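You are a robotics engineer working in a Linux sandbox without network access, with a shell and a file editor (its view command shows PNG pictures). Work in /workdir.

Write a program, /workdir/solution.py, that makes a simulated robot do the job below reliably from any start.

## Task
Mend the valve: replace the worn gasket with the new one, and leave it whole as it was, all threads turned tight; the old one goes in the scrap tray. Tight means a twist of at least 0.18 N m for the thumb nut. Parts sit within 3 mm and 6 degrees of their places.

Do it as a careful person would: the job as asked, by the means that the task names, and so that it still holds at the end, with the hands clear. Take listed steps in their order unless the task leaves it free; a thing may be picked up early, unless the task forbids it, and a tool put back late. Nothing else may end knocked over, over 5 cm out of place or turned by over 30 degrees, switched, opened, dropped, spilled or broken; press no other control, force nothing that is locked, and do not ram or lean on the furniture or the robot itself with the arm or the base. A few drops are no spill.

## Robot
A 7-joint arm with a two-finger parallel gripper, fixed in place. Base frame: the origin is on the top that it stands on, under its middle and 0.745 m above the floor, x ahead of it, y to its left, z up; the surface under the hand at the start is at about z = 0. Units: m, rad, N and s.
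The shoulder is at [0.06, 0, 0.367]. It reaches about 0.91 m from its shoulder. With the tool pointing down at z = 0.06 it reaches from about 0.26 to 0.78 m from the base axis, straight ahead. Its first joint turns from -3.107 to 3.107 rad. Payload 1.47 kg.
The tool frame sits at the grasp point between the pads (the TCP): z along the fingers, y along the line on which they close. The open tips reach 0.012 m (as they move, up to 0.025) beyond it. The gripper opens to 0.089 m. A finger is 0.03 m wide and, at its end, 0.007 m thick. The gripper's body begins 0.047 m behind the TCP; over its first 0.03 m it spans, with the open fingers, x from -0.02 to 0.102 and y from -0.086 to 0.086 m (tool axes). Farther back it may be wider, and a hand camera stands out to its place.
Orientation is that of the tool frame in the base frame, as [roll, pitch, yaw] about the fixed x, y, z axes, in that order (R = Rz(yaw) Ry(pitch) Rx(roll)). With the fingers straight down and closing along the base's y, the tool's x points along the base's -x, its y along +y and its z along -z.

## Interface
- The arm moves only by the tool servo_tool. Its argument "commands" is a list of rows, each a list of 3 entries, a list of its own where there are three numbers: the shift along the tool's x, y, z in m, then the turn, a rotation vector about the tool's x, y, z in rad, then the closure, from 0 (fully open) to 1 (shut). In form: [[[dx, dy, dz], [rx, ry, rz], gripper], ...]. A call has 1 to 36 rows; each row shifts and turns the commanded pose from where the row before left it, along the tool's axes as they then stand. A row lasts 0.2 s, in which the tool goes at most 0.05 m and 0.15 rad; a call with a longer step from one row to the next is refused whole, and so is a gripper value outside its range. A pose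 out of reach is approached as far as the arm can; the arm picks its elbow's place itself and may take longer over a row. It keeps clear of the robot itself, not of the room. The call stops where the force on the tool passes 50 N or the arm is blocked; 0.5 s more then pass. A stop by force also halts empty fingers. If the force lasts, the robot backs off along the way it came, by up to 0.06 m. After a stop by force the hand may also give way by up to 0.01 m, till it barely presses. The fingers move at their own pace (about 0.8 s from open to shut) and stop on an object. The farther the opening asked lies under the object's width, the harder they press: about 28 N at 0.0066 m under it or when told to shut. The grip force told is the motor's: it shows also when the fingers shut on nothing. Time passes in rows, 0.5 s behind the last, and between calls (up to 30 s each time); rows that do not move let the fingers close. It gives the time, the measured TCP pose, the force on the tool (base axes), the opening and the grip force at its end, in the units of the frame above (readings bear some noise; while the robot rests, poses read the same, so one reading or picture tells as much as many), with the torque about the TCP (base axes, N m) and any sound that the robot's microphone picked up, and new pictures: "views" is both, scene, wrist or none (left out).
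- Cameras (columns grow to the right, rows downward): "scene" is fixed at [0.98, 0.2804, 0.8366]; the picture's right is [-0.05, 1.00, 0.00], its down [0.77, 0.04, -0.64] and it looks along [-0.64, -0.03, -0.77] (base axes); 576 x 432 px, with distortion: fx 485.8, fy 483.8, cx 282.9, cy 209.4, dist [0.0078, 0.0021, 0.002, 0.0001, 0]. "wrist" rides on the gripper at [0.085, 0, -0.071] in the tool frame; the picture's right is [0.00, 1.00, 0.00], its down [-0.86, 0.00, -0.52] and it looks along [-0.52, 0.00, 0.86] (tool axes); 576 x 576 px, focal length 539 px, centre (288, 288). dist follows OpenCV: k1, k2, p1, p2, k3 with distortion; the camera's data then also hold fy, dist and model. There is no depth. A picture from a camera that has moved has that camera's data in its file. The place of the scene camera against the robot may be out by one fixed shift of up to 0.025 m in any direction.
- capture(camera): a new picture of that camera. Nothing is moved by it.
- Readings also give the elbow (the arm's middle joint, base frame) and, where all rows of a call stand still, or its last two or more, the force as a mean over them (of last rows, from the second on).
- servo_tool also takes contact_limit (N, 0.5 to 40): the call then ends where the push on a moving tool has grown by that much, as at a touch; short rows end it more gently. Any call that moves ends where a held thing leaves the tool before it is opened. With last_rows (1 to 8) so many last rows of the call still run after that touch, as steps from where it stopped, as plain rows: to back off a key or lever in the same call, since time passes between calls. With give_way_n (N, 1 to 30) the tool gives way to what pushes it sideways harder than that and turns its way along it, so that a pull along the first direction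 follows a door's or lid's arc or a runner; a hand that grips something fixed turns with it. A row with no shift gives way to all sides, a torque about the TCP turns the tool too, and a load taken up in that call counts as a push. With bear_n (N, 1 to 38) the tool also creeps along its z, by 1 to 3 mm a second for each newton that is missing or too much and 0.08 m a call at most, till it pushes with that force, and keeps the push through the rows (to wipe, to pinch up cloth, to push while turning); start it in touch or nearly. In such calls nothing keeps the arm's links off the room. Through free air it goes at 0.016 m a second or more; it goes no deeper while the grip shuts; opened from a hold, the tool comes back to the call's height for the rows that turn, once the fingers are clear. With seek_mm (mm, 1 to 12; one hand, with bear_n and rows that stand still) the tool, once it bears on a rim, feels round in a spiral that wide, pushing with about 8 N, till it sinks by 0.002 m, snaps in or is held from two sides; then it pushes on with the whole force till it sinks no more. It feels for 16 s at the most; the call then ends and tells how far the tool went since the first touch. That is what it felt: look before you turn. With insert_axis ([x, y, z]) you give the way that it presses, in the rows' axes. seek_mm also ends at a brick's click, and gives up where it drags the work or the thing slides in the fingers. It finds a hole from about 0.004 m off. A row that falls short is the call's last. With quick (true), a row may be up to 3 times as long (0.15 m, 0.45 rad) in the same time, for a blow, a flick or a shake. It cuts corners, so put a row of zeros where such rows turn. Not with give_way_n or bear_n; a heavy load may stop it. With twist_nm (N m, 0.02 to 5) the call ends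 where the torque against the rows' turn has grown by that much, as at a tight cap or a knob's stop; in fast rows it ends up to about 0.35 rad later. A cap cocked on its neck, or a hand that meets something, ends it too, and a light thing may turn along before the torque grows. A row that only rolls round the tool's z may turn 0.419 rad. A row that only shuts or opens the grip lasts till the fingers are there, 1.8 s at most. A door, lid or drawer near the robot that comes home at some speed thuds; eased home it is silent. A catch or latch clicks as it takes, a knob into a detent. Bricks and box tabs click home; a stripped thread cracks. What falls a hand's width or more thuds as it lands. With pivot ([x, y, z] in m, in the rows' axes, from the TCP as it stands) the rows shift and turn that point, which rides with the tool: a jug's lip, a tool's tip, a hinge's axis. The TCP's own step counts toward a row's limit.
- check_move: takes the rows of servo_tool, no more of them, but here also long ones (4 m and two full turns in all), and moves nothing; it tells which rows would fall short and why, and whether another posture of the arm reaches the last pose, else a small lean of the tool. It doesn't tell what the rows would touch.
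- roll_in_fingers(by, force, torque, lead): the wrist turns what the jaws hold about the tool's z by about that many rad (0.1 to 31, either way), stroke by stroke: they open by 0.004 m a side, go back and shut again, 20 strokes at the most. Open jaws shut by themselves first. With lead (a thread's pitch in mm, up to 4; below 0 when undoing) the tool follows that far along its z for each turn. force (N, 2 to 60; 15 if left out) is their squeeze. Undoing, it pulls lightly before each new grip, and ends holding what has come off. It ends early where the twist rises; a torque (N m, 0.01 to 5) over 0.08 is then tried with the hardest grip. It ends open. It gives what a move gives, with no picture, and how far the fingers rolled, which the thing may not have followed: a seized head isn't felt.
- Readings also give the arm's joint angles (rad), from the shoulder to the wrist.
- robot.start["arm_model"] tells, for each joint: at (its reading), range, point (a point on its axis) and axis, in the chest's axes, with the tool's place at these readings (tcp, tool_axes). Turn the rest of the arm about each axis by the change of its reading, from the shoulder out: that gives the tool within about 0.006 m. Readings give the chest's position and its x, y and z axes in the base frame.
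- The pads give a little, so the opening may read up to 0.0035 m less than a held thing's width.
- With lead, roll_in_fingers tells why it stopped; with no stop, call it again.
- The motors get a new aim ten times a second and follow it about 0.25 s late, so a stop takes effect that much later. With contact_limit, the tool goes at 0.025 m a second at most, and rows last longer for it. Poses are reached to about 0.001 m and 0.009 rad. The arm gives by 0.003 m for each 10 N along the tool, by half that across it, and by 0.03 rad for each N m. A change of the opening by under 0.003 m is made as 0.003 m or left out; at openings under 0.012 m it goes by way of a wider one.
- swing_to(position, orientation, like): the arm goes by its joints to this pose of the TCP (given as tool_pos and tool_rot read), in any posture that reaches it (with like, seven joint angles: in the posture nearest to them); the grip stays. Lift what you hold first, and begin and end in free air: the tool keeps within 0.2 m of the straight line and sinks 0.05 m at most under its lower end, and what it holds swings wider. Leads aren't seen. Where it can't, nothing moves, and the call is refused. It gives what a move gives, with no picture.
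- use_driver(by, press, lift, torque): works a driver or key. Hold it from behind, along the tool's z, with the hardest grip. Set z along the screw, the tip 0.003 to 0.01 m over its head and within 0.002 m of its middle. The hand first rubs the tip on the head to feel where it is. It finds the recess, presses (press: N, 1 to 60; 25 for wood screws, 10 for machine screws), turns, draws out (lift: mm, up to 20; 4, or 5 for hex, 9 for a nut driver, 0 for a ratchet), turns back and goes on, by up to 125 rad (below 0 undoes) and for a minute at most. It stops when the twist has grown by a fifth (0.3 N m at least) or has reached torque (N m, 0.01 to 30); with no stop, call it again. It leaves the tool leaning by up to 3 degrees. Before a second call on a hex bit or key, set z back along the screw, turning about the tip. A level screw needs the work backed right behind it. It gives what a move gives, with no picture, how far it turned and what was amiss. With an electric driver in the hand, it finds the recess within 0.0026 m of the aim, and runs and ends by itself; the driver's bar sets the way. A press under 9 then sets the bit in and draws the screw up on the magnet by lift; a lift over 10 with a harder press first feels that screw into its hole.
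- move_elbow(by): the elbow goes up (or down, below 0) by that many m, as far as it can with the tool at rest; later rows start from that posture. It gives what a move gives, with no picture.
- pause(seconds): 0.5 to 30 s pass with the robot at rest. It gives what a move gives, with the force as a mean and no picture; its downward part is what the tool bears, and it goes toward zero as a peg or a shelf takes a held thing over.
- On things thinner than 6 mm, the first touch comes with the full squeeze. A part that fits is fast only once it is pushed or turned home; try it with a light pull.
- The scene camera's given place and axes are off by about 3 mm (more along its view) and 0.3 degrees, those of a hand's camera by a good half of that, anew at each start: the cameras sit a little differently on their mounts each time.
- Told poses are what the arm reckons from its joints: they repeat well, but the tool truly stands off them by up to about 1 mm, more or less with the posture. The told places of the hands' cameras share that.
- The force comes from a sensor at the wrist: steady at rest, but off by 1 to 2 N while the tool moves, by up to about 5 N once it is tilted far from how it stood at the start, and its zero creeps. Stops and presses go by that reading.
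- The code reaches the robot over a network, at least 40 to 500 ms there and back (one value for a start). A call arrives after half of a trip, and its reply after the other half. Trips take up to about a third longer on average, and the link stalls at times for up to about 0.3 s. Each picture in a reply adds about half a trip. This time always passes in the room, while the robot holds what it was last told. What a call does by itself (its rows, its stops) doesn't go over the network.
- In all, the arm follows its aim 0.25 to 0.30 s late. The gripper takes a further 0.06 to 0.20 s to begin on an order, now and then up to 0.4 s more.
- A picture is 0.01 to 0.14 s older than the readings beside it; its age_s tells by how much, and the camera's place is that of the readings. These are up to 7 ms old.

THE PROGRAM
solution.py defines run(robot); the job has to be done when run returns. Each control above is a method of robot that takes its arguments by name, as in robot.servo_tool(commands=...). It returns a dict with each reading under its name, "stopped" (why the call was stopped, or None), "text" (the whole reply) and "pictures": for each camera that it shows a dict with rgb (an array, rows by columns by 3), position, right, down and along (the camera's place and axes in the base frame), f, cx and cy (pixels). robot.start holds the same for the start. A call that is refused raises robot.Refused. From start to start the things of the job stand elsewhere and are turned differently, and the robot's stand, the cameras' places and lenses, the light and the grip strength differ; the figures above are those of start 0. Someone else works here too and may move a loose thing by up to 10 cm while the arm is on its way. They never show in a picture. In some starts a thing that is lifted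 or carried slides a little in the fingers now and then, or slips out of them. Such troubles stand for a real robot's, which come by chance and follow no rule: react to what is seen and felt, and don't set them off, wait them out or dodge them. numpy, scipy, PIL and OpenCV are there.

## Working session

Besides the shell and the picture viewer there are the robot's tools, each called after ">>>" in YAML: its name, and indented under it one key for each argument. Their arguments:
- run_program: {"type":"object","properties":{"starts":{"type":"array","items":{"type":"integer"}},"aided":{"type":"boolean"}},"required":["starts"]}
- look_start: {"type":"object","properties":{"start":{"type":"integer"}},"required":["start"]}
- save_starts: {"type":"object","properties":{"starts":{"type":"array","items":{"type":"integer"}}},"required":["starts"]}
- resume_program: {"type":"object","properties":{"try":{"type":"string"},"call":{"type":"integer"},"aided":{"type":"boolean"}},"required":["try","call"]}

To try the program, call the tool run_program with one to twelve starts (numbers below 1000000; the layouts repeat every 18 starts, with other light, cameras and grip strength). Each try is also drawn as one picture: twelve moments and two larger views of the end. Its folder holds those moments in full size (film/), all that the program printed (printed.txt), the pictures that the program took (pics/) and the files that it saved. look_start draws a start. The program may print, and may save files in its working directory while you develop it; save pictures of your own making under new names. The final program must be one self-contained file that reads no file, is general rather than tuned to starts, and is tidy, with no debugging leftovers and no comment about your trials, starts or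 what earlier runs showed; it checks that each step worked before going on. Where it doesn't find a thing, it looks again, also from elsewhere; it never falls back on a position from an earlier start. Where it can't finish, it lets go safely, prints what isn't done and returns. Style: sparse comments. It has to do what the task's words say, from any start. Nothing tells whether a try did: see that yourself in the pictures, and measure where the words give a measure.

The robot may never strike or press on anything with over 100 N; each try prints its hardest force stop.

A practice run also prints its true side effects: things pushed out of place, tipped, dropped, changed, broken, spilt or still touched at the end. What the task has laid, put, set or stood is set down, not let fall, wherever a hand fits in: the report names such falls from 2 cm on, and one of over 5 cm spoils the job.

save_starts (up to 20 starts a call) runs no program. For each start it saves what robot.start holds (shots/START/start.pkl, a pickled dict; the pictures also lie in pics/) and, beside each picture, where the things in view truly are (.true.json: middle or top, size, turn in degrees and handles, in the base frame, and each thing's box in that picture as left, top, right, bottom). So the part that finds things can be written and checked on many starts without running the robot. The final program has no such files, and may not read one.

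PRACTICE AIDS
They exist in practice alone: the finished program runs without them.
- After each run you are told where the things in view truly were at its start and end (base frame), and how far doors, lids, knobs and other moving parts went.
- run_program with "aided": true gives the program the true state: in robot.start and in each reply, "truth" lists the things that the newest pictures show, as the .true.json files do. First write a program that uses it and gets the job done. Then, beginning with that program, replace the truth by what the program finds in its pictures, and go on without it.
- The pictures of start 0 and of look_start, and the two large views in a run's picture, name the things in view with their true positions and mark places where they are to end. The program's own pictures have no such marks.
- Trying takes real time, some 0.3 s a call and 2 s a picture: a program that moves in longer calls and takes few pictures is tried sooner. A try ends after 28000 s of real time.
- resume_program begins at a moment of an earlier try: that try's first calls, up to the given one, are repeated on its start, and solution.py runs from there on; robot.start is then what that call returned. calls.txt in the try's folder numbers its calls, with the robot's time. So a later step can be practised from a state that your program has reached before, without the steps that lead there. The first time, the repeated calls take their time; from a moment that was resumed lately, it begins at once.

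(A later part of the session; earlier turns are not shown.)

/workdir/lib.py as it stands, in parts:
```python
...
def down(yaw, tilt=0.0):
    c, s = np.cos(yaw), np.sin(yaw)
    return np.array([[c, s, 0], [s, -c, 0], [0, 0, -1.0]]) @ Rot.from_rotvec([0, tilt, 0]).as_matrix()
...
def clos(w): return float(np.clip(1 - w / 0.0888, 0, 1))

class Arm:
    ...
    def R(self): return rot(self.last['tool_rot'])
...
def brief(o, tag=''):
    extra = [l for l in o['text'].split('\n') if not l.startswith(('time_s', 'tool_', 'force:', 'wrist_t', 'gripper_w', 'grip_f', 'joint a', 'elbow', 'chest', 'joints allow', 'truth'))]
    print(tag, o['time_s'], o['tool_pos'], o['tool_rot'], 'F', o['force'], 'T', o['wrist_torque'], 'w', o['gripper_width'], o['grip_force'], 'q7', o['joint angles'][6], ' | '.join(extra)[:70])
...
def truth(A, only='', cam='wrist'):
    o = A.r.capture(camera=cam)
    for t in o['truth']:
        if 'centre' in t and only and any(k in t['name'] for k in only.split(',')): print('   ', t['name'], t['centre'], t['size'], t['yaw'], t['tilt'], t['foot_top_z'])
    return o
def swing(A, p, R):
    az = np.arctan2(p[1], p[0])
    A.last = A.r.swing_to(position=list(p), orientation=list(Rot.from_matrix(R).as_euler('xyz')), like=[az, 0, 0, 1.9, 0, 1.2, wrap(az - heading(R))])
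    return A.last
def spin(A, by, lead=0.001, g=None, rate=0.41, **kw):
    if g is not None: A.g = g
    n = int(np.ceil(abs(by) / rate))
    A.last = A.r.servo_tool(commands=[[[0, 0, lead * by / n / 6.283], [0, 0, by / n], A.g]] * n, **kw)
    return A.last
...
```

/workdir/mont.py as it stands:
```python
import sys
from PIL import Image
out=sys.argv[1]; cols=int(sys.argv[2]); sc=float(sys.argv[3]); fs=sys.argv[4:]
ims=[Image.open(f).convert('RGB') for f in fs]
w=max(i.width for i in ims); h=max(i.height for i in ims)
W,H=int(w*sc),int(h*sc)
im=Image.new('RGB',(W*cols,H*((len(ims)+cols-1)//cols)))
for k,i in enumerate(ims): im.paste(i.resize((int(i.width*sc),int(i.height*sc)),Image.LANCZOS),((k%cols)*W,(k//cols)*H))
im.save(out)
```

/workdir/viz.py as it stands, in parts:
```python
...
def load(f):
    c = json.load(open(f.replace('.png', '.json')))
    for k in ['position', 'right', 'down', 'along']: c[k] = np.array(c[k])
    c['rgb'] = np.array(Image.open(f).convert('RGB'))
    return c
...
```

```bash
cd /workdir; cat > t1.py <<'EOF'
def run(robot):
    A = Arm(robot)
    C = np.array([0.5, 0.085, 0]); R = down(0)
    def mv(d, g=1.0, n=1, **kw):
        A.last = robot.servo_tool(commands=[[list(R.T @ np.array(d) / n), [0, 0, 0], g]] * n, **kw); return A.last
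    swing(A, C + 0.2 * Z, R); mv([0, 0, 0])
    o = mv([0, 0, -0.02], contact_limit=3, n=4); brief(o, 'touch')
    for f in (15, 25, 32, 38):
        o = mv([0, 0, 0], n=12, bear_n=f, give_way_n=2); brief(o, 'bear'); print(o['text'].split('\n')[-2:]); truth(A, 'handle')
    mv([0, 0, 0.03], n=3)
    swing(A, C + 0.22 * Z, R)
    mv([0, 0, 0], clos(0.05))
    mv([0, 0, -0.05], clos(0.05), n=2)
    mv([0, 0, 0])
    for k in range(5):
        brief(mv([0, 0, 0.001]), 'pull')
    truth(A, 'handle,rotor')
EOF
cat lib.py t1.py > solution.py
```

```text
(no output)
```

>>> resume_program:
  try: "runs/014_start15"
  call: 464
  aided: true

```text
start 15: the program ran to its end; ended at 701 s after 22 calls; force stops 0; side effects: valve handle is still touched; picture: runs/016_start15/film.png
truly, at the start (base frame, m): new gasket middle [0.687, -0.006, 0.005], turned -159.0 degrees; valve lid middle [0.5, 0.099, 0.1], turned 0.0 degrees; thumb nut middle [0.5, 0.161, 0.095], turned 0.0 degrees; thumb nut middle [0.434, 0.047, 0.096], turned 0.0 degrees; thumb nut middle [0.566, 0.047, 0.096], turned 0.0 degrees; valve handle middle [0.5, 0.085, 0.145], turned 0.0 degrees; valve scrap top [0.865, 0.15, 0.004], turned 0.0 degrees
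truly, at the end (base frame, m): valve lid middle [0.5, 0.098, 0.1], turned 0.0 degrees; thumb nut middle [0.5, 0.161, 0.096], turned -17.0 degrees; thumb nut middle [0.429, -0.05, 0.01], turned -111.0 degrees; thumb nut middle [0.501, -0.05, 0.01], turned -103.0 degrees; valve handle middle [0.499, 0.085, 0.146], turned -3.0 degrees; worn gasket middle [0.856, 0.148, 0.009], turned 28.0 degrees; valve scrap top [0.866, 0.15, 0.004], turned 0.0 degrees; leaflet middle [0.632, 0.432, 0.133], turned 5.0 degrees; scrap tray middle [0.866, 0.15, 0.011], turned 0.0 degrees
touch 676.3 [0.5, 0.0849, 0.1881] [-3.141, 0.004, 0.0] F [-0.2, 0.2, 1.2] T [-0.02, 0.0, -0.01] w 0.0 22.4 q7 0.185 stopped in row 4: the force on the tool changed by as much as was aske
bear 679.4 [0.5008, 0.0852, 0.188] [3.141, 0.0, -0.002] F [-1.9, -0.3, 15.7] T [-0.09, 0.13, 0.0] w 0.0 22.0 q7 0.188 mean force: [-2.29, -0.36, 13.86]
['chest position: [-0.0002, -0.0001, 0.3669]', 'chest axes: [[1.0, 0.0, 0.0003], [0.0, 1.0, 0.0], [-0.0003, 0.0, 1.0]]']
    valve handle [0.5, 0.085, 0.146] [0.084, 0.03, 0.035] -3.0 0 [0.129, 0.164]
bear 682.8 [0.501, 0.0854, 0.1877] [3.138, 0.003, -0.002] F [-3.3, -0.2, 26.8] T [-0.06, 0.15, -0.02] w 0.0 22.3 q7 0.194 mean force: [-2.67, -0.49, 24.12]
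['chest position: [-0.0002, -0.0001, 0.3669]', 'chest axes: [[1.0, 0.0, 0.0005], [0.0, 1.0, 0.0001], [-0.0005, -0.0001, 1.0]]']
    valve handle [0.5, 0.085, 0.146] [0.084, 0.03, 0.035] -3.0 0 [0.128, 0.164]
bear 686.1 [0.5003, 0.0851, 0.1866] [3.141, 0.0, -0.002] F [-1.0, -0.2, 32.5] T [-0.07, 0.02, 0.01] w 0.0 21.9 q7 0.19 mean force: [-1.79, -0.17, 31.13] | heard: snap
['chest axes: [[1.0, 0.0, 0.0005], [0.0, 1.0, 0.0001], [-0.0005, -0.0001, 1.0]]', 'heard: snap']
    valve handle [0.5, 0.084, 0.145] [0.084, 0.03, 0.035] -3.0 0 [0.127, 0.163]
bear 689.4 [0.5001, 0.0851, 0.1866] [-3.14, -0.004, -0.002] F [0.8, 0.7, 37.7] T [-0.06, 0.11, 0.0] w 0.0 22.1 q7 0.188 mean force: [-0.9, 0.19, 37.3]
['chest position: [-0.0003, -0.0001, 0.3669]', 'chest axes: [[1.0, 0.0, 0.0006], [0.0, 1.0, 0.0001], [-0.0006, -0.0001, 1.0]]']
    valve handle [0.5, 0.084, 0.145] [0.084, 0.03, 0.035] -3.0 0 [0.127, 0.163]
pull 697.5 [0.4999, 0.0848, 0.1698] [-3.138, 0.004, -0.004] F [0.3, 0.6, -0.3] T [-0.01, 0.01, -0.01] w 0.03 27.4 q7 0.182 
pull 698.4 [0.4998, 0.0847, 0.17] [-3.136, 0.002, -0.004] F [0.8, 0.5, -3.4] T [0.01, -0.06, -0.01] w 0.03 27.5 q7 0.182 
pull 699.3 [0.4997, 0.0847, 0.17] [-3.136, 0.002, -0.004] F [1.6, 0.4, -6.5] T [0.04, -0.06, -0.01] w 0.03 27.4 q7 0.182 
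pull 700.2 [0.4996, 0.0846, 0.1701] [-3.136, 0.002, -0.004] F [2.2, 0.4, -9.6] T [0.05, -0.08, -0.01] w 0.03 27.6 q7 0.18 
pull 701.1 [0.4996, 0.0847, 0.1701] [-3.138, 0.004, -0.004] F [1.6, -1.2, -12.1] T [0.01, -0.08, 0.0] w 0.03 27.4 q7 0.183 
    valve handle [0.499, 0.085, 0.146] [0.084, 0.03, 0.035] -3.0 0 [0.128, 0.163]
```

```bash
cd /workdir; d=$(ls -d runs/* | tail -1); cat $d/printed.txt | cut -c1-260 | head -8; tail -1 $d/calls.txt
```

```text
touch 676.3 [0.5, 0.0849, 0.1881] [-3.141, 0.004, 0.0] F [-0.2, 0.2, 1.2] T [-0.02, 0.0, -0.01] w 0.0 22.4 q7 0.185 stopped in row 4: the force on the tool changed by as much as was aske
bear 679.4 [0.5008, 0.0852, 0.188] [3.141, 0.0, -0.002] F [-1.9, -0.3, 15.7] T [-0.09, 0.13, 0.0] w 0.0 22.0 q7 0.188 mean force: [-2.29, -0.36, 13.86]
['chest position: [-0.0002, -0.0001, 0.3669]', 'chest axes: [[1.0, 0.0, 0.0003], [0.0, 1.0, 0.0], [-0.0003, 0.0, 1.0]]']
    valve handle [0.5, 0.085, 0.146] [0.084, 0.03, 0.035] -3.0 0 [0.129, 0.164]
bear 682.8 [0.501, 0.0854, 0.1877] [3.138, 0.003, -0.002] F [-3.3, -0.2, 26.8] T [-0.06, 0.15, -0.02] w 0.0 22.3 q7 0.194 mean force: [-2.67, -0.49, 24.12]
['chest position: [-0.0002, -0.0001, 0.3669]', 'chest axes: [[1.0, 0.0, 0.0005], [0.0, 1.0, 0.0001], [-0.0005, -0.0001, 1.0]]']
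    valve handle [0.5, 0.085, 0.146] [0.084, 0.03, 0.035] -3.0 0 [0.128, 0.164]
bear 686.1 [0.5003, 0.0851, 0.1866] [3.141, 0.0, -0.002] F [-1.0, -0.2, 32.5] T [-0.07, 0.02, 0.01] w 0.0 21.9 q7 0.19 mean force: [-1.79, -0.17, 31.13] | heard: snap
486 701.2 s capture
```

```bash
cd /workdir
sed -n '303,312p' runs/011_start15/calls.txt; python3 mont.py pics/m.png 6 0.55 $(for i in $(seq 0 17); do echo shots/$i/pics/000_wrist.png; done); python3 -c "import cv2,scipy,numpy; print(cv2.__version__,scipy.__version__,numpy.__version__)"
```

```text
303 483.2 s servo_tool
304 484.1 s servo_tool
305 485.2 s servo_tool
306 487.1 s servo_tool
307 489.0 s servo_tool
308 490.9 s servo_tool
309 491.8 s servo_tool
310 492.7 s servo_tool
311 493.6 s servo_tool
312 494.5 s servo_tool
4.12.0 1.16.1 2.3.5
```

View /workdir/pics/m.png

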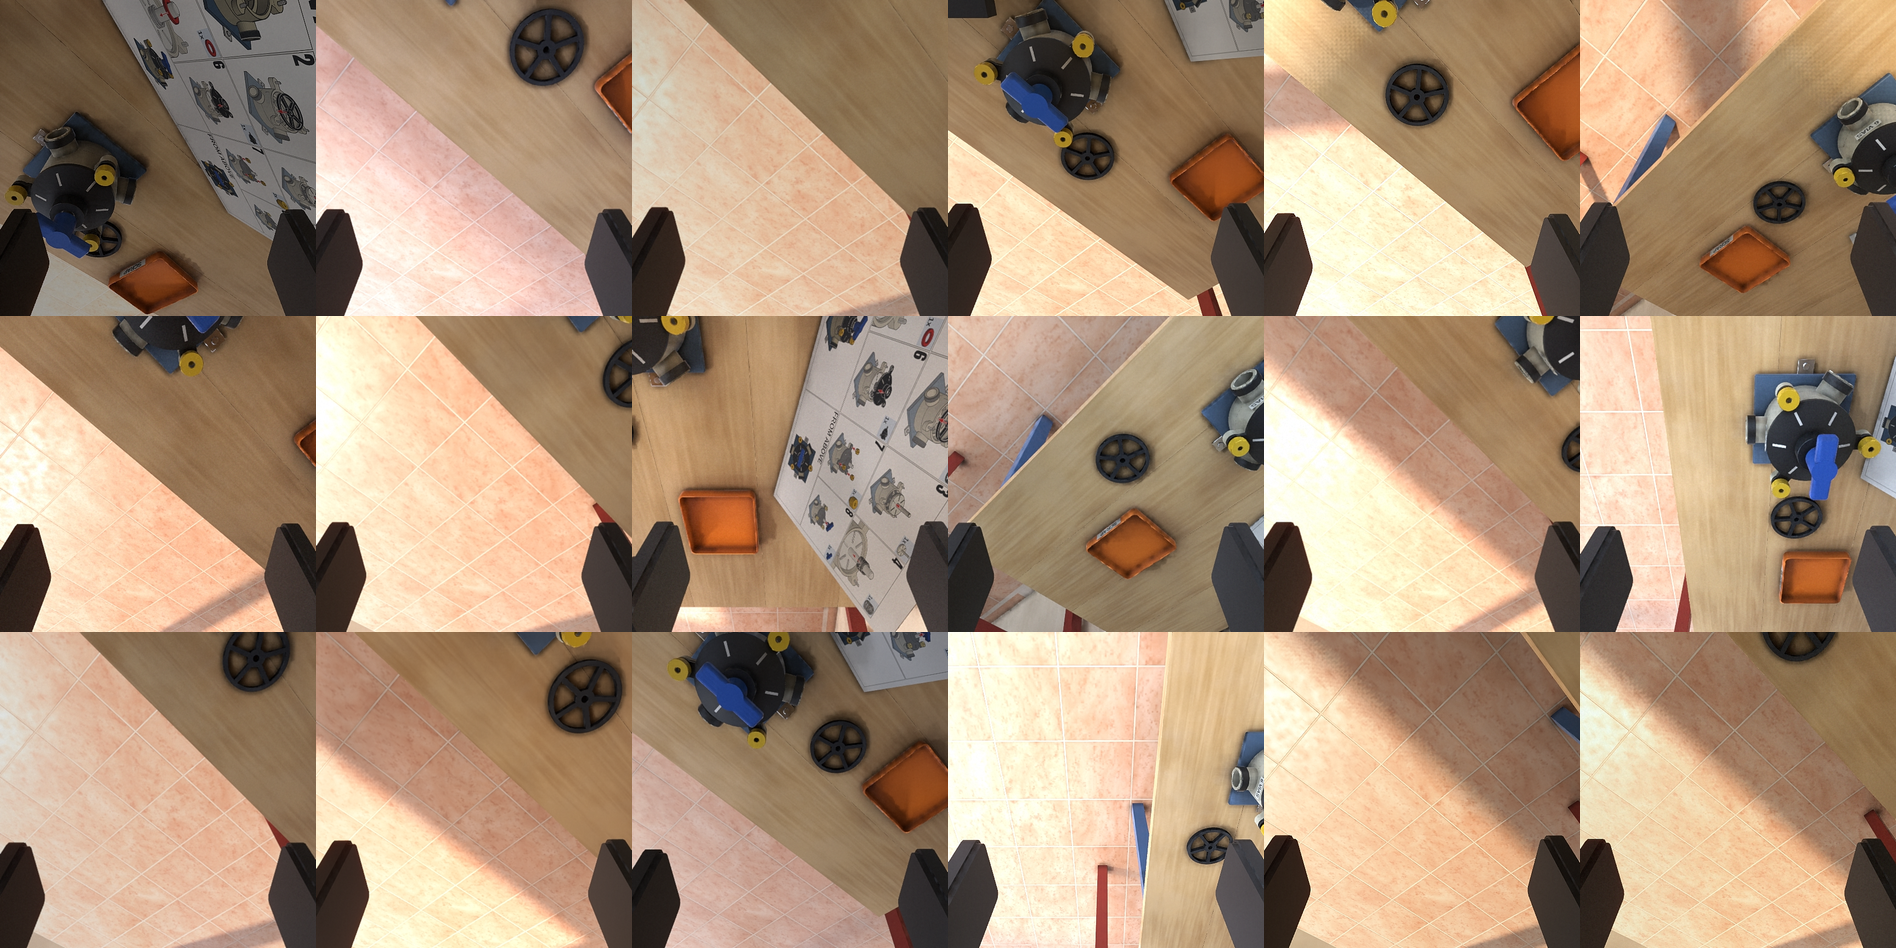

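```bash
mkdir -p /workdir/src; cd /workdir/src; cat > a_base.py <<'EOF'
"""Replaces the gasket of a six-way valve."""
import cv2
import numpy as np
from scipy.spatial.transform import Rotation

PI = np.pi
UP = np.array([0.0, 0.0, 1.0])
FULL_OPEN = 0.0888
LENS = np.array([0.085, 0.0, -0.071])
LENS_AXIS = np.array([-0.517, 0.0, 0.856])


class Stuck(Exception):
    """A step cannot be finished."""


def wrap(angle, period=2 * PI):
    return (angle + period / 2) % period - period / 2


def polar(radius, angle, z=0.0):
    return np.stack(np.broadcast_arrays(radius * np.cos(angle), radius * np.sin(angle), z), -1)


def frame(pos=(0, 0, 0), turn=(0, 0, 0)):
    T = np.eye(4)
    T[:3, :3] = Rotation.from_rotvec(turn).as_matrix()
    T[:3, 3] = pos
    return T


def level(pos, yaw=0.0):
    return frame(pos, (0, 0, yaw))


def hand_at(pos, yaw, tilt=0.0):
    """Fingers down, the camera's side towards yaw; tilt swings the tips to that side."""
    return level(pos, yaw) @ frame(turn=(PI, 0, 0)) @ frame(turn=(0, tilt, 0))


def raised(T, dz):
    return frame(dz * UP) @ T


def inv(T):
    return np.linalg.inv(T)


def apply(T, points):
    return points @ T[:3, :3].T + T[:3, 3]


def turn_of(T):
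    return Rotation.from_matrix(T[:3, :3]).as_rotvec()


def yaw_of(T):
    return np.arctan2(T[1, 0] - T[0, 1], T[0, 0] + T[1, 1])


def heading_of(T):
    return np.arctan2(T[0, 1], -T[1, 1])


def lean_of(T):
    return np.arccos(np.clip(T[2, 2], -1, 1))


def apart(a, b):
    return np.hypot(a[0] - b[0], a[1] - b[1])


def tip_reach(opening):
    return np.interp(opening, [0.026, 0.036, 0.045, 0.06, FULL_OPEN], [0.025, 0.0245, 0.0235, 0.021, 0.0125])


EOF
cat > b_look.py <<'EOF'
class Picture:
    def __init__(self, data, hand=None, opening=None):
        self.rgb = np.asarray(data['rgb'], np.uint8)
        self.told = np.eye(4)
        self.told[:3] = np.array([data['right'], data['down'], data['along'], data['position']]).T
        self.eye = self.told
        self.focal = np.array([data['f'], data.get('fy', data['f'])])
        self.centre = np.array([data['cx'], data['cy']])
        self.size = np.array(self.rgb.shape[1::-1])
        self.hand, self.opening = hand, opening
        self.cache = {}
        if np.any(data.get('dist', 0)):
            K = np.array([[self.focal[0], 0, self.centre[0]], [0, self.focal[1], self.centre[1]], [0, 0, 1]])
            self.rgb = cv2.undistort(self.rgb, K, np.array(data['dist'], float))

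    def project(self, points):
        q = (points - self.eye[:3, 3]) @ self.eye[:3, :3]
        return q[..., :2] / np.maximum(q[..., 2:], 1e-3) * self.focal + self.centre - 0.5

    def unproject(self, uv, z):
        ray = self.eye[:3, :3] @ np.append((np.asarray(uv) + 0.5 - self.centre) / self.focal, 1)
        return self.eye[:3, 3] + ray * (z - self.eye[2, 3]) / min(ray[2], -1e-3)

    def inside(self, uv, border=0):
        return np.all((uv >= border) & (uv <= self.size - 1 - border), -1)

    def read(self, image, points, default=0):
        uv = self.project(points)
        ij = np.clip(np.rint(uv), 0, self.size - 1).astype(int)
        return np.where(self.inside(uv), image[ij[..., 1], ij[..., 0]], default)

    def colour(self, name):
        """How surely each pixel has that colour, from 0 to 1."""
        if name not in self.cache:
            r, g, b = cv2.split(cv2.GaussianBlur(self.rgb.astype(np.float32), (0, 0), 1.0))
            top = np.maximum(np.maximum(r, g), b) + 12
            if name == 'yellow':
                sure = ramp((np.minimum(r, g) - b) / top, 0.36, 0.48)
            elif name == 'blue':
                sure = ramp((b - np.maximum(r, g)) / top, 0.25, 0.4)
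            self.cache[name] = sure
        return self.cache[name]


def ramp(value, low, high):
    return np.clip((value - low) / (high - low), 0, 1)


def blobs(mask, least):
    count, _, stats, middles = cv2.connectedComponentsWithStats(mask.astype(np.uint8))
    return [middles[k] for k in np.argsort(-stats[:, 4]) if k and stats[k, 4] >= least]


STUD_ANGLES = np.radians([90, 210, 330])
STUD_CIRCLE = 0.076


def spot_valve(picture):
    """A rough pose of the whole valve from its handle and nuts, and a score up to 1."""
    blue, yellow = picture.colour('blue'), cv2.GaussianBlur(picture.colour('yellow'), (0, 0), 2)
    steps = np.arange(-0.018, 0.0181, 0.003)
    dx, dy, yaw = (a.ravel() for a in np.meshgrid(steps, steps, np.radians(np.arange(0, 360, 4))))
    best = 0, None
    for uv in blobs(blue > 0.5, 60)[:8]:
        middle = picture.unproject(uv, 0.154) * [1, 1, 0] + np.stack([dx, dy, 0 * dx], -1)
        nuts = picture.read(yellow, middle[:, None] + polar(STUD_CIRCLE, yaw[:, None] + STUD_ANGLES, 0.1))
        bar = picture.read(blue, middle[:, None] + polar(np.linspace(-0.036, 0.036, 7), yaw[:, None], 0.158))
        lid = picture.read(np.maximum(yellow, blue), middle[:, None] + polar(0.05, yaw[:, None] + STUD_ANGLES, 0.09))
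        score = nuts.mean(1) * bar.mean(1) * (1 - 0.3 * lid.mean(1))
        k = score.argmax()
        if score[k] > best[0]:
            best = score[k], level(middle[k], yaw[k])
    return best


EOF
cat > e_arm.py <<'EOF'
class Arm:
    """Moves the hand and keeps track of the commanded pose, from which all rows count."""

    def __init__(self, robot):
        self.robot = robot
        self.now = robot.start
        self.aim = self.pose
        self.exact = False
        self.opening = self.width
        self.lens_error = np.eye(4)
        self.heard = ''

    @property
    def pose(self):
        T = frame(self.now['tool_pos'])
        T[:3, :3] = Rotation.from_euler('xyz', self.now['tool_rot']).as_matrix()
        return T

    @property
    def width(self):
        return self.now['gripper_width']

    @property
    def force(self):
        return np.array(self.now['force'])

    @property
    def twist(self):
        return self.now['wrist_torque'][2]

    def take(self, reply):
        self.now = reply
        self.heard += ''.join(line for line in reply['text'].splitlines() if line.startswith('heard'))

    def swing(self, goal, like=None):
        if like is None:
            bearing = azimuth(goal)
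            like = [bearing, 0, 0, 1.9, 0, 1.2, wrap(bearing - heading_of(goal))]
        angles = Rotation.from_matrix(goal[:3, :3]).as_euler('xyz')
        try:
            self.take(self.robot.swing_to(position=goal[:3, 3].tolist(), orientation=angles.tolist(),
                                          like=[float(a) for a in like]))
        except self.robot.Refused:
            return False
        self.exact = np.linalg.norm(self.pose[:3, 3] - goal[:3, 3]) < 0.003
        self.aim = goal if self.exact else self.pose
        return self.exact

    def picture(self, camera='wrist'):
        data = self.robot.capture(camera=camera)['pictures'][camera]
        if camera != 'wrist':
            return Picture(data)
        picture = Picture(data, self.pose, self.width)
        picture.eye = picture.told @ self.lens_error
        return picture


def azimuth(T):
    return np.arctan2(T[1, 3], T[0, 3] - 0.06)


EOF
cat > ../t1.py <<'EOF'
def run(robot):
    arm = Arm(robot)
    s, V = spot_valve(Picture(robot.start['pictures']['scene']))
    print(s, V[:3, 3], yaw_of(V))
    for k in (-2.36, -0.79, 0.79, 2.36):
        h = azimuth(V) + k
        ok = arm.swing(hand_at(V[:3, 3] + polar(0.04, h, 0.34), h))
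        print(ok, arm.now['joint angles'], arm.now['time_s'])
        arm.picture()
EOF
cd ..; cat src/a_base.py src/b_look.py src/e_arm.py t1.py > solution.py
python3 - <<'EOF'
import pickle, json, time
from solution import *
for i in range(18):
    d=pickle.load(open(f'shots/{i}/start.pkl','rb'))
    t=[x for x in json.load(open(f'shots/{i}/pics/000_scene.true.json'))['things'] if x['name']=='valve handle'][0]
    t0=time.time(); s,V=spot_valve(Picture(d['pictures']['scene'])); s2,V2=spot_valve(Picture(d['pictures']['wrist']))
    print(i,round(s,2),np.round(V[:2,3]-t['centre'][:2],3),round(np.degrees(yaw_of(V))-t['yaw']),round(s2,2),None if V2 is None else np.round(V2[:2,3]-t['centre'][:2],3),round(time.time()-t0,2))
EOF
```

```text
0 0.85 [0.018 0.01 ] -1 0.7 [-0.012 -0.001] 0.13
1 0.79 [0.03  0.018] -1 0 None 0.05
2 0.93 [0.021 0.005] 3 0 None 0.04
3 0.81 [-0.003 -0.029] 3 0.91 [-0.004  0.002] 0.07
4 0.62 [-0.023 -0.001] -1 0 None 0.05
5 0.9 [ 0.008 -0.018] -3 0.09 [ 0.037 -0.011] 0.06
6 0.92 [-0.007 -0.011] -1 0.05 [0.012 0.04 ] 0.07
7 0.96 [0.004 0.013] 3 0 None 0.04
8 0.82 [0.    0.015] 0 0.0 [0.13  0.226] 0.08
9 0.69 [-0.008 -0.015] 1 0 None 0.04
10 0.76 [-0.013  0.021] -1 0 None 0.04
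11 0.9 [-0.028  0.006] -4 1.0 [-0.002  0.006] 0.07
12 0.87 [ 0.012 -0.015] -1 0 None 0.04
13 0.48 [ 0.011 -0.006] -1 0 None 0.04
14 0.94 [-0.015 -0.014] -1 0.91 [ 0.012 -0.01 ] 0.08
15 0.81 [ 0.004 -0.016] 0 0 None 0.04
16 0.78 [-0.018 -0.006] -1 0 None 0.04
17 0.81 [0.013 0.   ] -1 0 None 0.05
```

```bash
cd /workdir && ls -la . src runs && cat src/a_base.py src/b_look.py src/e_arm.py t1.py
```

```text
.:
total 72
drwxr-xr-x  7 agent agent  4096 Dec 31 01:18 .
drwxr-xr-x 22 root  root   4096 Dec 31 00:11 ..
-rw-r--r--  1 agent agent 12939 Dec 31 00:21 all.txt
-rw-r--r--  1 agent agent  3834 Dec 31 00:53 lib.py
-rw-r--r--  1 agent agent   432 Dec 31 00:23 mont.py
drwxr-xr-x  2 agent agent  4096 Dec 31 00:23 pics
drwxr-xr-x 17 agent agent  4096 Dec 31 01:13 runs
drwxr-xr-x 20 agent agent  4096 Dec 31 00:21 shots
-rw-r--r--  1 agent agent  7319 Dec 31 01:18 solution.py
drwxr-xr-x  2 agent agent  4096 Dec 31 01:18 src
drwxr-xr-x  3 agent agent  4096 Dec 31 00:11 start0
-rw-r--r--  1 agent agent   356 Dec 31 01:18 t1.py
-rw-r--r--  1 agent agent  1683 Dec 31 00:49 viz.py

runs:
total 68
drwxr-xr-x 17 agent agent 4096 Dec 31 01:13 .
drwxr-xr-x  7 agent agent 4096 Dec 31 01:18 ..
drwxr-xr-x  4 agent agent 4096 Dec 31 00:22 002_start15
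drwxr-xr-x  4 agent agent 4096 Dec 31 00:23 003_start8
drwxr-xr-x  4 agent agent 4096 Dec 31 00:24 004_start15
drwxr-xr-x  4 agent agent 4096 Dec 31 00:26 005_start15
drwxr-xr-x  4 agent agent 4096 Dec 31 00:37 006_start15
drwxr-xr-x  4 agent agent 4096 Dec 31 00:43 007_start15
drwxr-xr-x  4 agent agent 4096 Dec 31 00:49 008_start15
drwxr-xr-x  4 agent agent 4096 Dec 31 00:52 009_start15
drwxr-xr-x  4 agent agent 4096 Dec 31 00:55 010_start15
drwxr-xr-x  4 agent agent 4096 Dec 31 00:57 011_start15
drwxr-xr-x  4 agent agent 4096 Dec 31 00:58 012_start15
drwxr-xr-x  4 agent agent 4096 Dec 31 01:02 013_start15
drwxr-xr-x  4 agent agent 4096 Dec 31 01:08 014_start15
drwxr-xr-x  4 agent agent 4096 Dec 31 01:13 015_start15
drwxr-xr-x  4 agent agent 4096 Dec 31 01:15 016_start15

src:
total 20
drwxr-xr-x 2 agent agent 4096 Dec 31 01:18 .
drwxr-xr-x 7 agent agent 4096 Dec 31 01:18 ..
-rw-r--r-- 1 agent agent 1600 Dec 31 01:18 a_base.py
-rw-r--r-- 1 agent agent 3433 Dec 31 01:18 b_look.py
-rw-r--r-- 1 agent agent 1930 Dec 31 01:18 e_arm.py
"""Replaces the gasket of a six-way valve."""
import cv2
import numpy as np
from scipy.spatial.transform import Rotation

PI = np.pi
UP = np.array([0.0, 0.0, 1.0])
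FULL_OPEN = 0.0888
LENS = np.array([0.085, 0.0, -0.071])
LENS_AXIS = np.array([-0.517, 0.0, 0.856])


class Stuck(Exception):
    """A step cannot be finished."""


def wrap(angle, period=2 * PI):
    return (angle + period / 2) % period - period / 2


def polar(radius, angle, z=0.0):
    return np.stack(np.broadcast_arrays(radius * np.cos(angle), radius * np.sin(angle), z), -1)


def frame(pos=(0, 0, 0), turn=(0, 0, 0)):
    T = np.eye(4)
    T[:3, :3] = Rotation.from_rotvec(turn).as_matrix()
    T[:3, 3] = pos
    return T


def level(pos, yaw=0.0):
    return frame(pos, (0, 0, yaw))


def hand_at(pos, yaw, tilt=0.0):
    """Fingers down, the camera's side towards yaw; tilt swings the tips to that side."""
    return level(pos, yaw) @ frame(turn=(PI, 0, 0)) @ frame(turn=(0, tilt, 0))


def raised(T, dz):
    return frame(dz * UP) @ T


def inv(T):
    return np.linalg.inv(T)


def apply(T, points):
    return points @ T[:3, :3].T + T[:3, 3]


def turn_of(T):
    return Rotation.from_matrix(T[:3, :3]).as_rotvec()


def yaw_of(T):
    return np.arctan2(T[1, 0] - T[0, 1], T[0, 0] + T[1, 1])


def heading_of(T):
    return np.arctan2(T[0, 1], -T[1, 1])


def lean_of(T):
    return np.arccos(np.clip(T[2, 2], -1, 1))


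def apart(a, b):
    return np.hypot(a[0] - b[0], a[1] - b[1])


def tip_reach(opening):
    return np.interp(opening, [0.026, 0.036, 0.045, 0.06, FULL_OPEN], [0.025, 0.0245, 0.0235, 0.021, 0.0125])


class Picture:
    def __init__(self, data, hand=None, opening=None):
        self.rgb = np.asarray(data['rgb'], np.uint8)
        self.told = np.eye(4)
        self.told[:3] = np.array([data['right'], data['down'], data['along'], data['position']]).T
        self.eye = self.told
        self.focal = np.array([data['f'], data.get('fy', data['f'])])
        self.centre = np.array([data['cx'], data['cy']])
        self.size = np.array(self.rgb.shape[1::-1])
        self.hand, self.opening = hand, opening
        self.cache = {}
        if np.any(data.get('dist', 0)):
            K = np.array([[self.focal[0], 0, self.centre[0]], [0, self.focal[1], self.centre[1]], [0, 0, 1]])
            self.rgb = cv2.undistort(self.rgb, K, np.array(data['dist'], float))

    def project(self, points):
        q = (points - self.eye[:3, 3]) @ self.eye[:3, :3]
        return q[..., :2] / np.maximum(q[..., 2:], 1e-3) * self.focal + self.centre - 0.5

    def unproject(self, uv, z):
        ray = self.eye[:3, :3] @ np.append((np.asarray(uv) + 0.5 - self.centre) / self.focal, 1)
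        return self.eye[:3, 3] + ray * (z - self.eye[2, 3]) / min(ray[2], -1e-3)

    def inside(self, uv, border=0):
        return np.all((uv >= border) & (uv <= self.size - 1 - border), -1)

    def read(self, image, points, default=0):
        uv = self.project(points)
        ij = np.clip(np.rint(uv), 0, self.size - 1).astype(int)
        return np.where(self.inside(uv), image[ij[..., 1], ij[..., 0]], default)

    def colour(self, name):
        """How surely each pixel has that colour, from 0 to 1."""
        if name not in self.cache:
            r, g, b = cv2.split(cv2.GaussianBlur(self.rgb.astype(np.float32), (0, 0), 1.0))
            top = np.maximum(np.maximum(r, g), b) + 12
            if name == 'yellow':
                sure = ramp((np.minimum(r, g) - b) / top, 0.36, 0.48)
            elif name == 'blue':
                sure = ramp((b - np.maximum(r, g)) / top, 0.25, 0.4)
            self.cache[name] = sure
        return self.cache[name]


def ramp(value, low, high):
    return np.clip((value - low) / (high - low), 0, 1)


def blobs(mask, least):
    count, _, stats, middles = cv2.connectedComponentsWithStats(mask.astype(np.uint8))
    return [middles[k] for k in np.argsort(-stats[:, 4]) if k and stats[k, 4] >= least]


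STUD_ANGLES = np.radians([90, 210, 330])
STUD_CIRCLE = 0.076


def spot_valve(picture):
    """A rough pose of the whole valve from its handle and nuts, and a score up to 1."""
    blue, yellow = picture.colour('blue'), cv2.GaussianBlur(picture.colour('yellow'), (0, 0), 2)
    steps = np.arange(-0.018, 0.0181, 0.003)
    dx, dy, yaw = (a.ravel() for a in np.meshgrid(steps, steps, np.radians(np.arange(0, 360, 4))))
    best = 0, None
    for uv in blobs(blue > 0.5, 60)[:8]:
        middle = picture.unproject(uv, 0.154) * [1, 1, 0] + np.stack([dx, dy, 0 * dx], -1)
        nuts = picture.read(yellow, middle[:, None] + polar(STUD_CIRCLE, yaw[:, None] + STUD_ANGLES, 0.1))
        bar = picture.read(blue, middle[:, None] + polar(np.linspace(-0.036, 0.036, 7), yaw[:, None], 0.158))
        lid = picture.read(np.maximum(yellow, blue), middle[:, None] + polar(0.05, yaw[:, None] + STUD_ANGLES, 0.09))
        score = nuts.mean(1) * bar.mean(1) * (1 - 0.3 * lid.mean(1))
        k = score.argmax()
        if score[k] > best[0]:
            best = score[k], level(middle[k], yaw[k])
    return best


class Arm:
    """Moves the hand and keeps track of the commanded pose, from which all rows count."""

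    def __init__(self, robot):
        self.robot = robot
        self.now = robot.start
        self.aim = self.pose
        self.exact = False
        self.opening = self.width
        self.lens_error = np.eye(4)
        self.heard = ''

    @property
    def pose(self):
        T = frame(self.now['tool_pos'])
        T[:3, :3] = Rotation.from_euler('xyz', self.now['tool_rot']).as_matrix()
        return T

    @property
    def width(self):
        return self.now['gripper_width']

    @property
    def force(self):
        return np.array(self.now['force'])

    @property
    def twist(self):
        return self.now['wrist_torque'][2]

    def take(self, reply):
        self.now = reply
        self.heard += ''.join(line for line in reply['text'].splitlines() if line.startswith('heard'))

    def swing(self, goal, like=None):
        if like is None:
            bearing = azimuth(goal)
            like = [bearing, 0, 0, 1.9, 0, 1.2, wrap(bearing - heading_of(goal))]
        angles = Rotation.from_matrix(goal[:3, :3]).as_euler('xyz')
        try:
            self.take(self.robot.swing_to(position=goal[:3, 3].tolist(), orientation=angles.tolist(),
                                          like=[float(a) for a in like]))
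        except self.robot.Refused:
            return False
        self.exact = np.linalg.norm(self.pose[:3, 3] - goal[:3, 3]) < 0.003
        self.aim = goal if self.exact else self.pose
        return self.exact

    def picture(self, camera='wrist'):
        data = self.robot.capture(camera=camera)['pictures'][camera]
        if camera != 'wrist':
            return Picture(data)
        picture = Picture(data, self.pose, self.width)
        picture.eye = picture.told @ self.lens_error
        return picture


def azimuth(T):
    return np.arctan2(T[1, 3], T[0, 3] - 0.06)


def run(robot):
    arm = Arm(robot)
    s, V = spot_valve(Picture(robot.start['pictures']['scene']))
    print(s, V[:3, 3], yaw_of(V))
    for k in (-2.36, -0.79, 0.79, 2.36):
        h = azimuth(V) + k
        ok = arm.swing(hand_at(V[:3, 3] + polar(0.04, h, 0.34), h))
        print(ok, arm.now['joint angles'], arm.now['time_s'])
        arm.picture()
```

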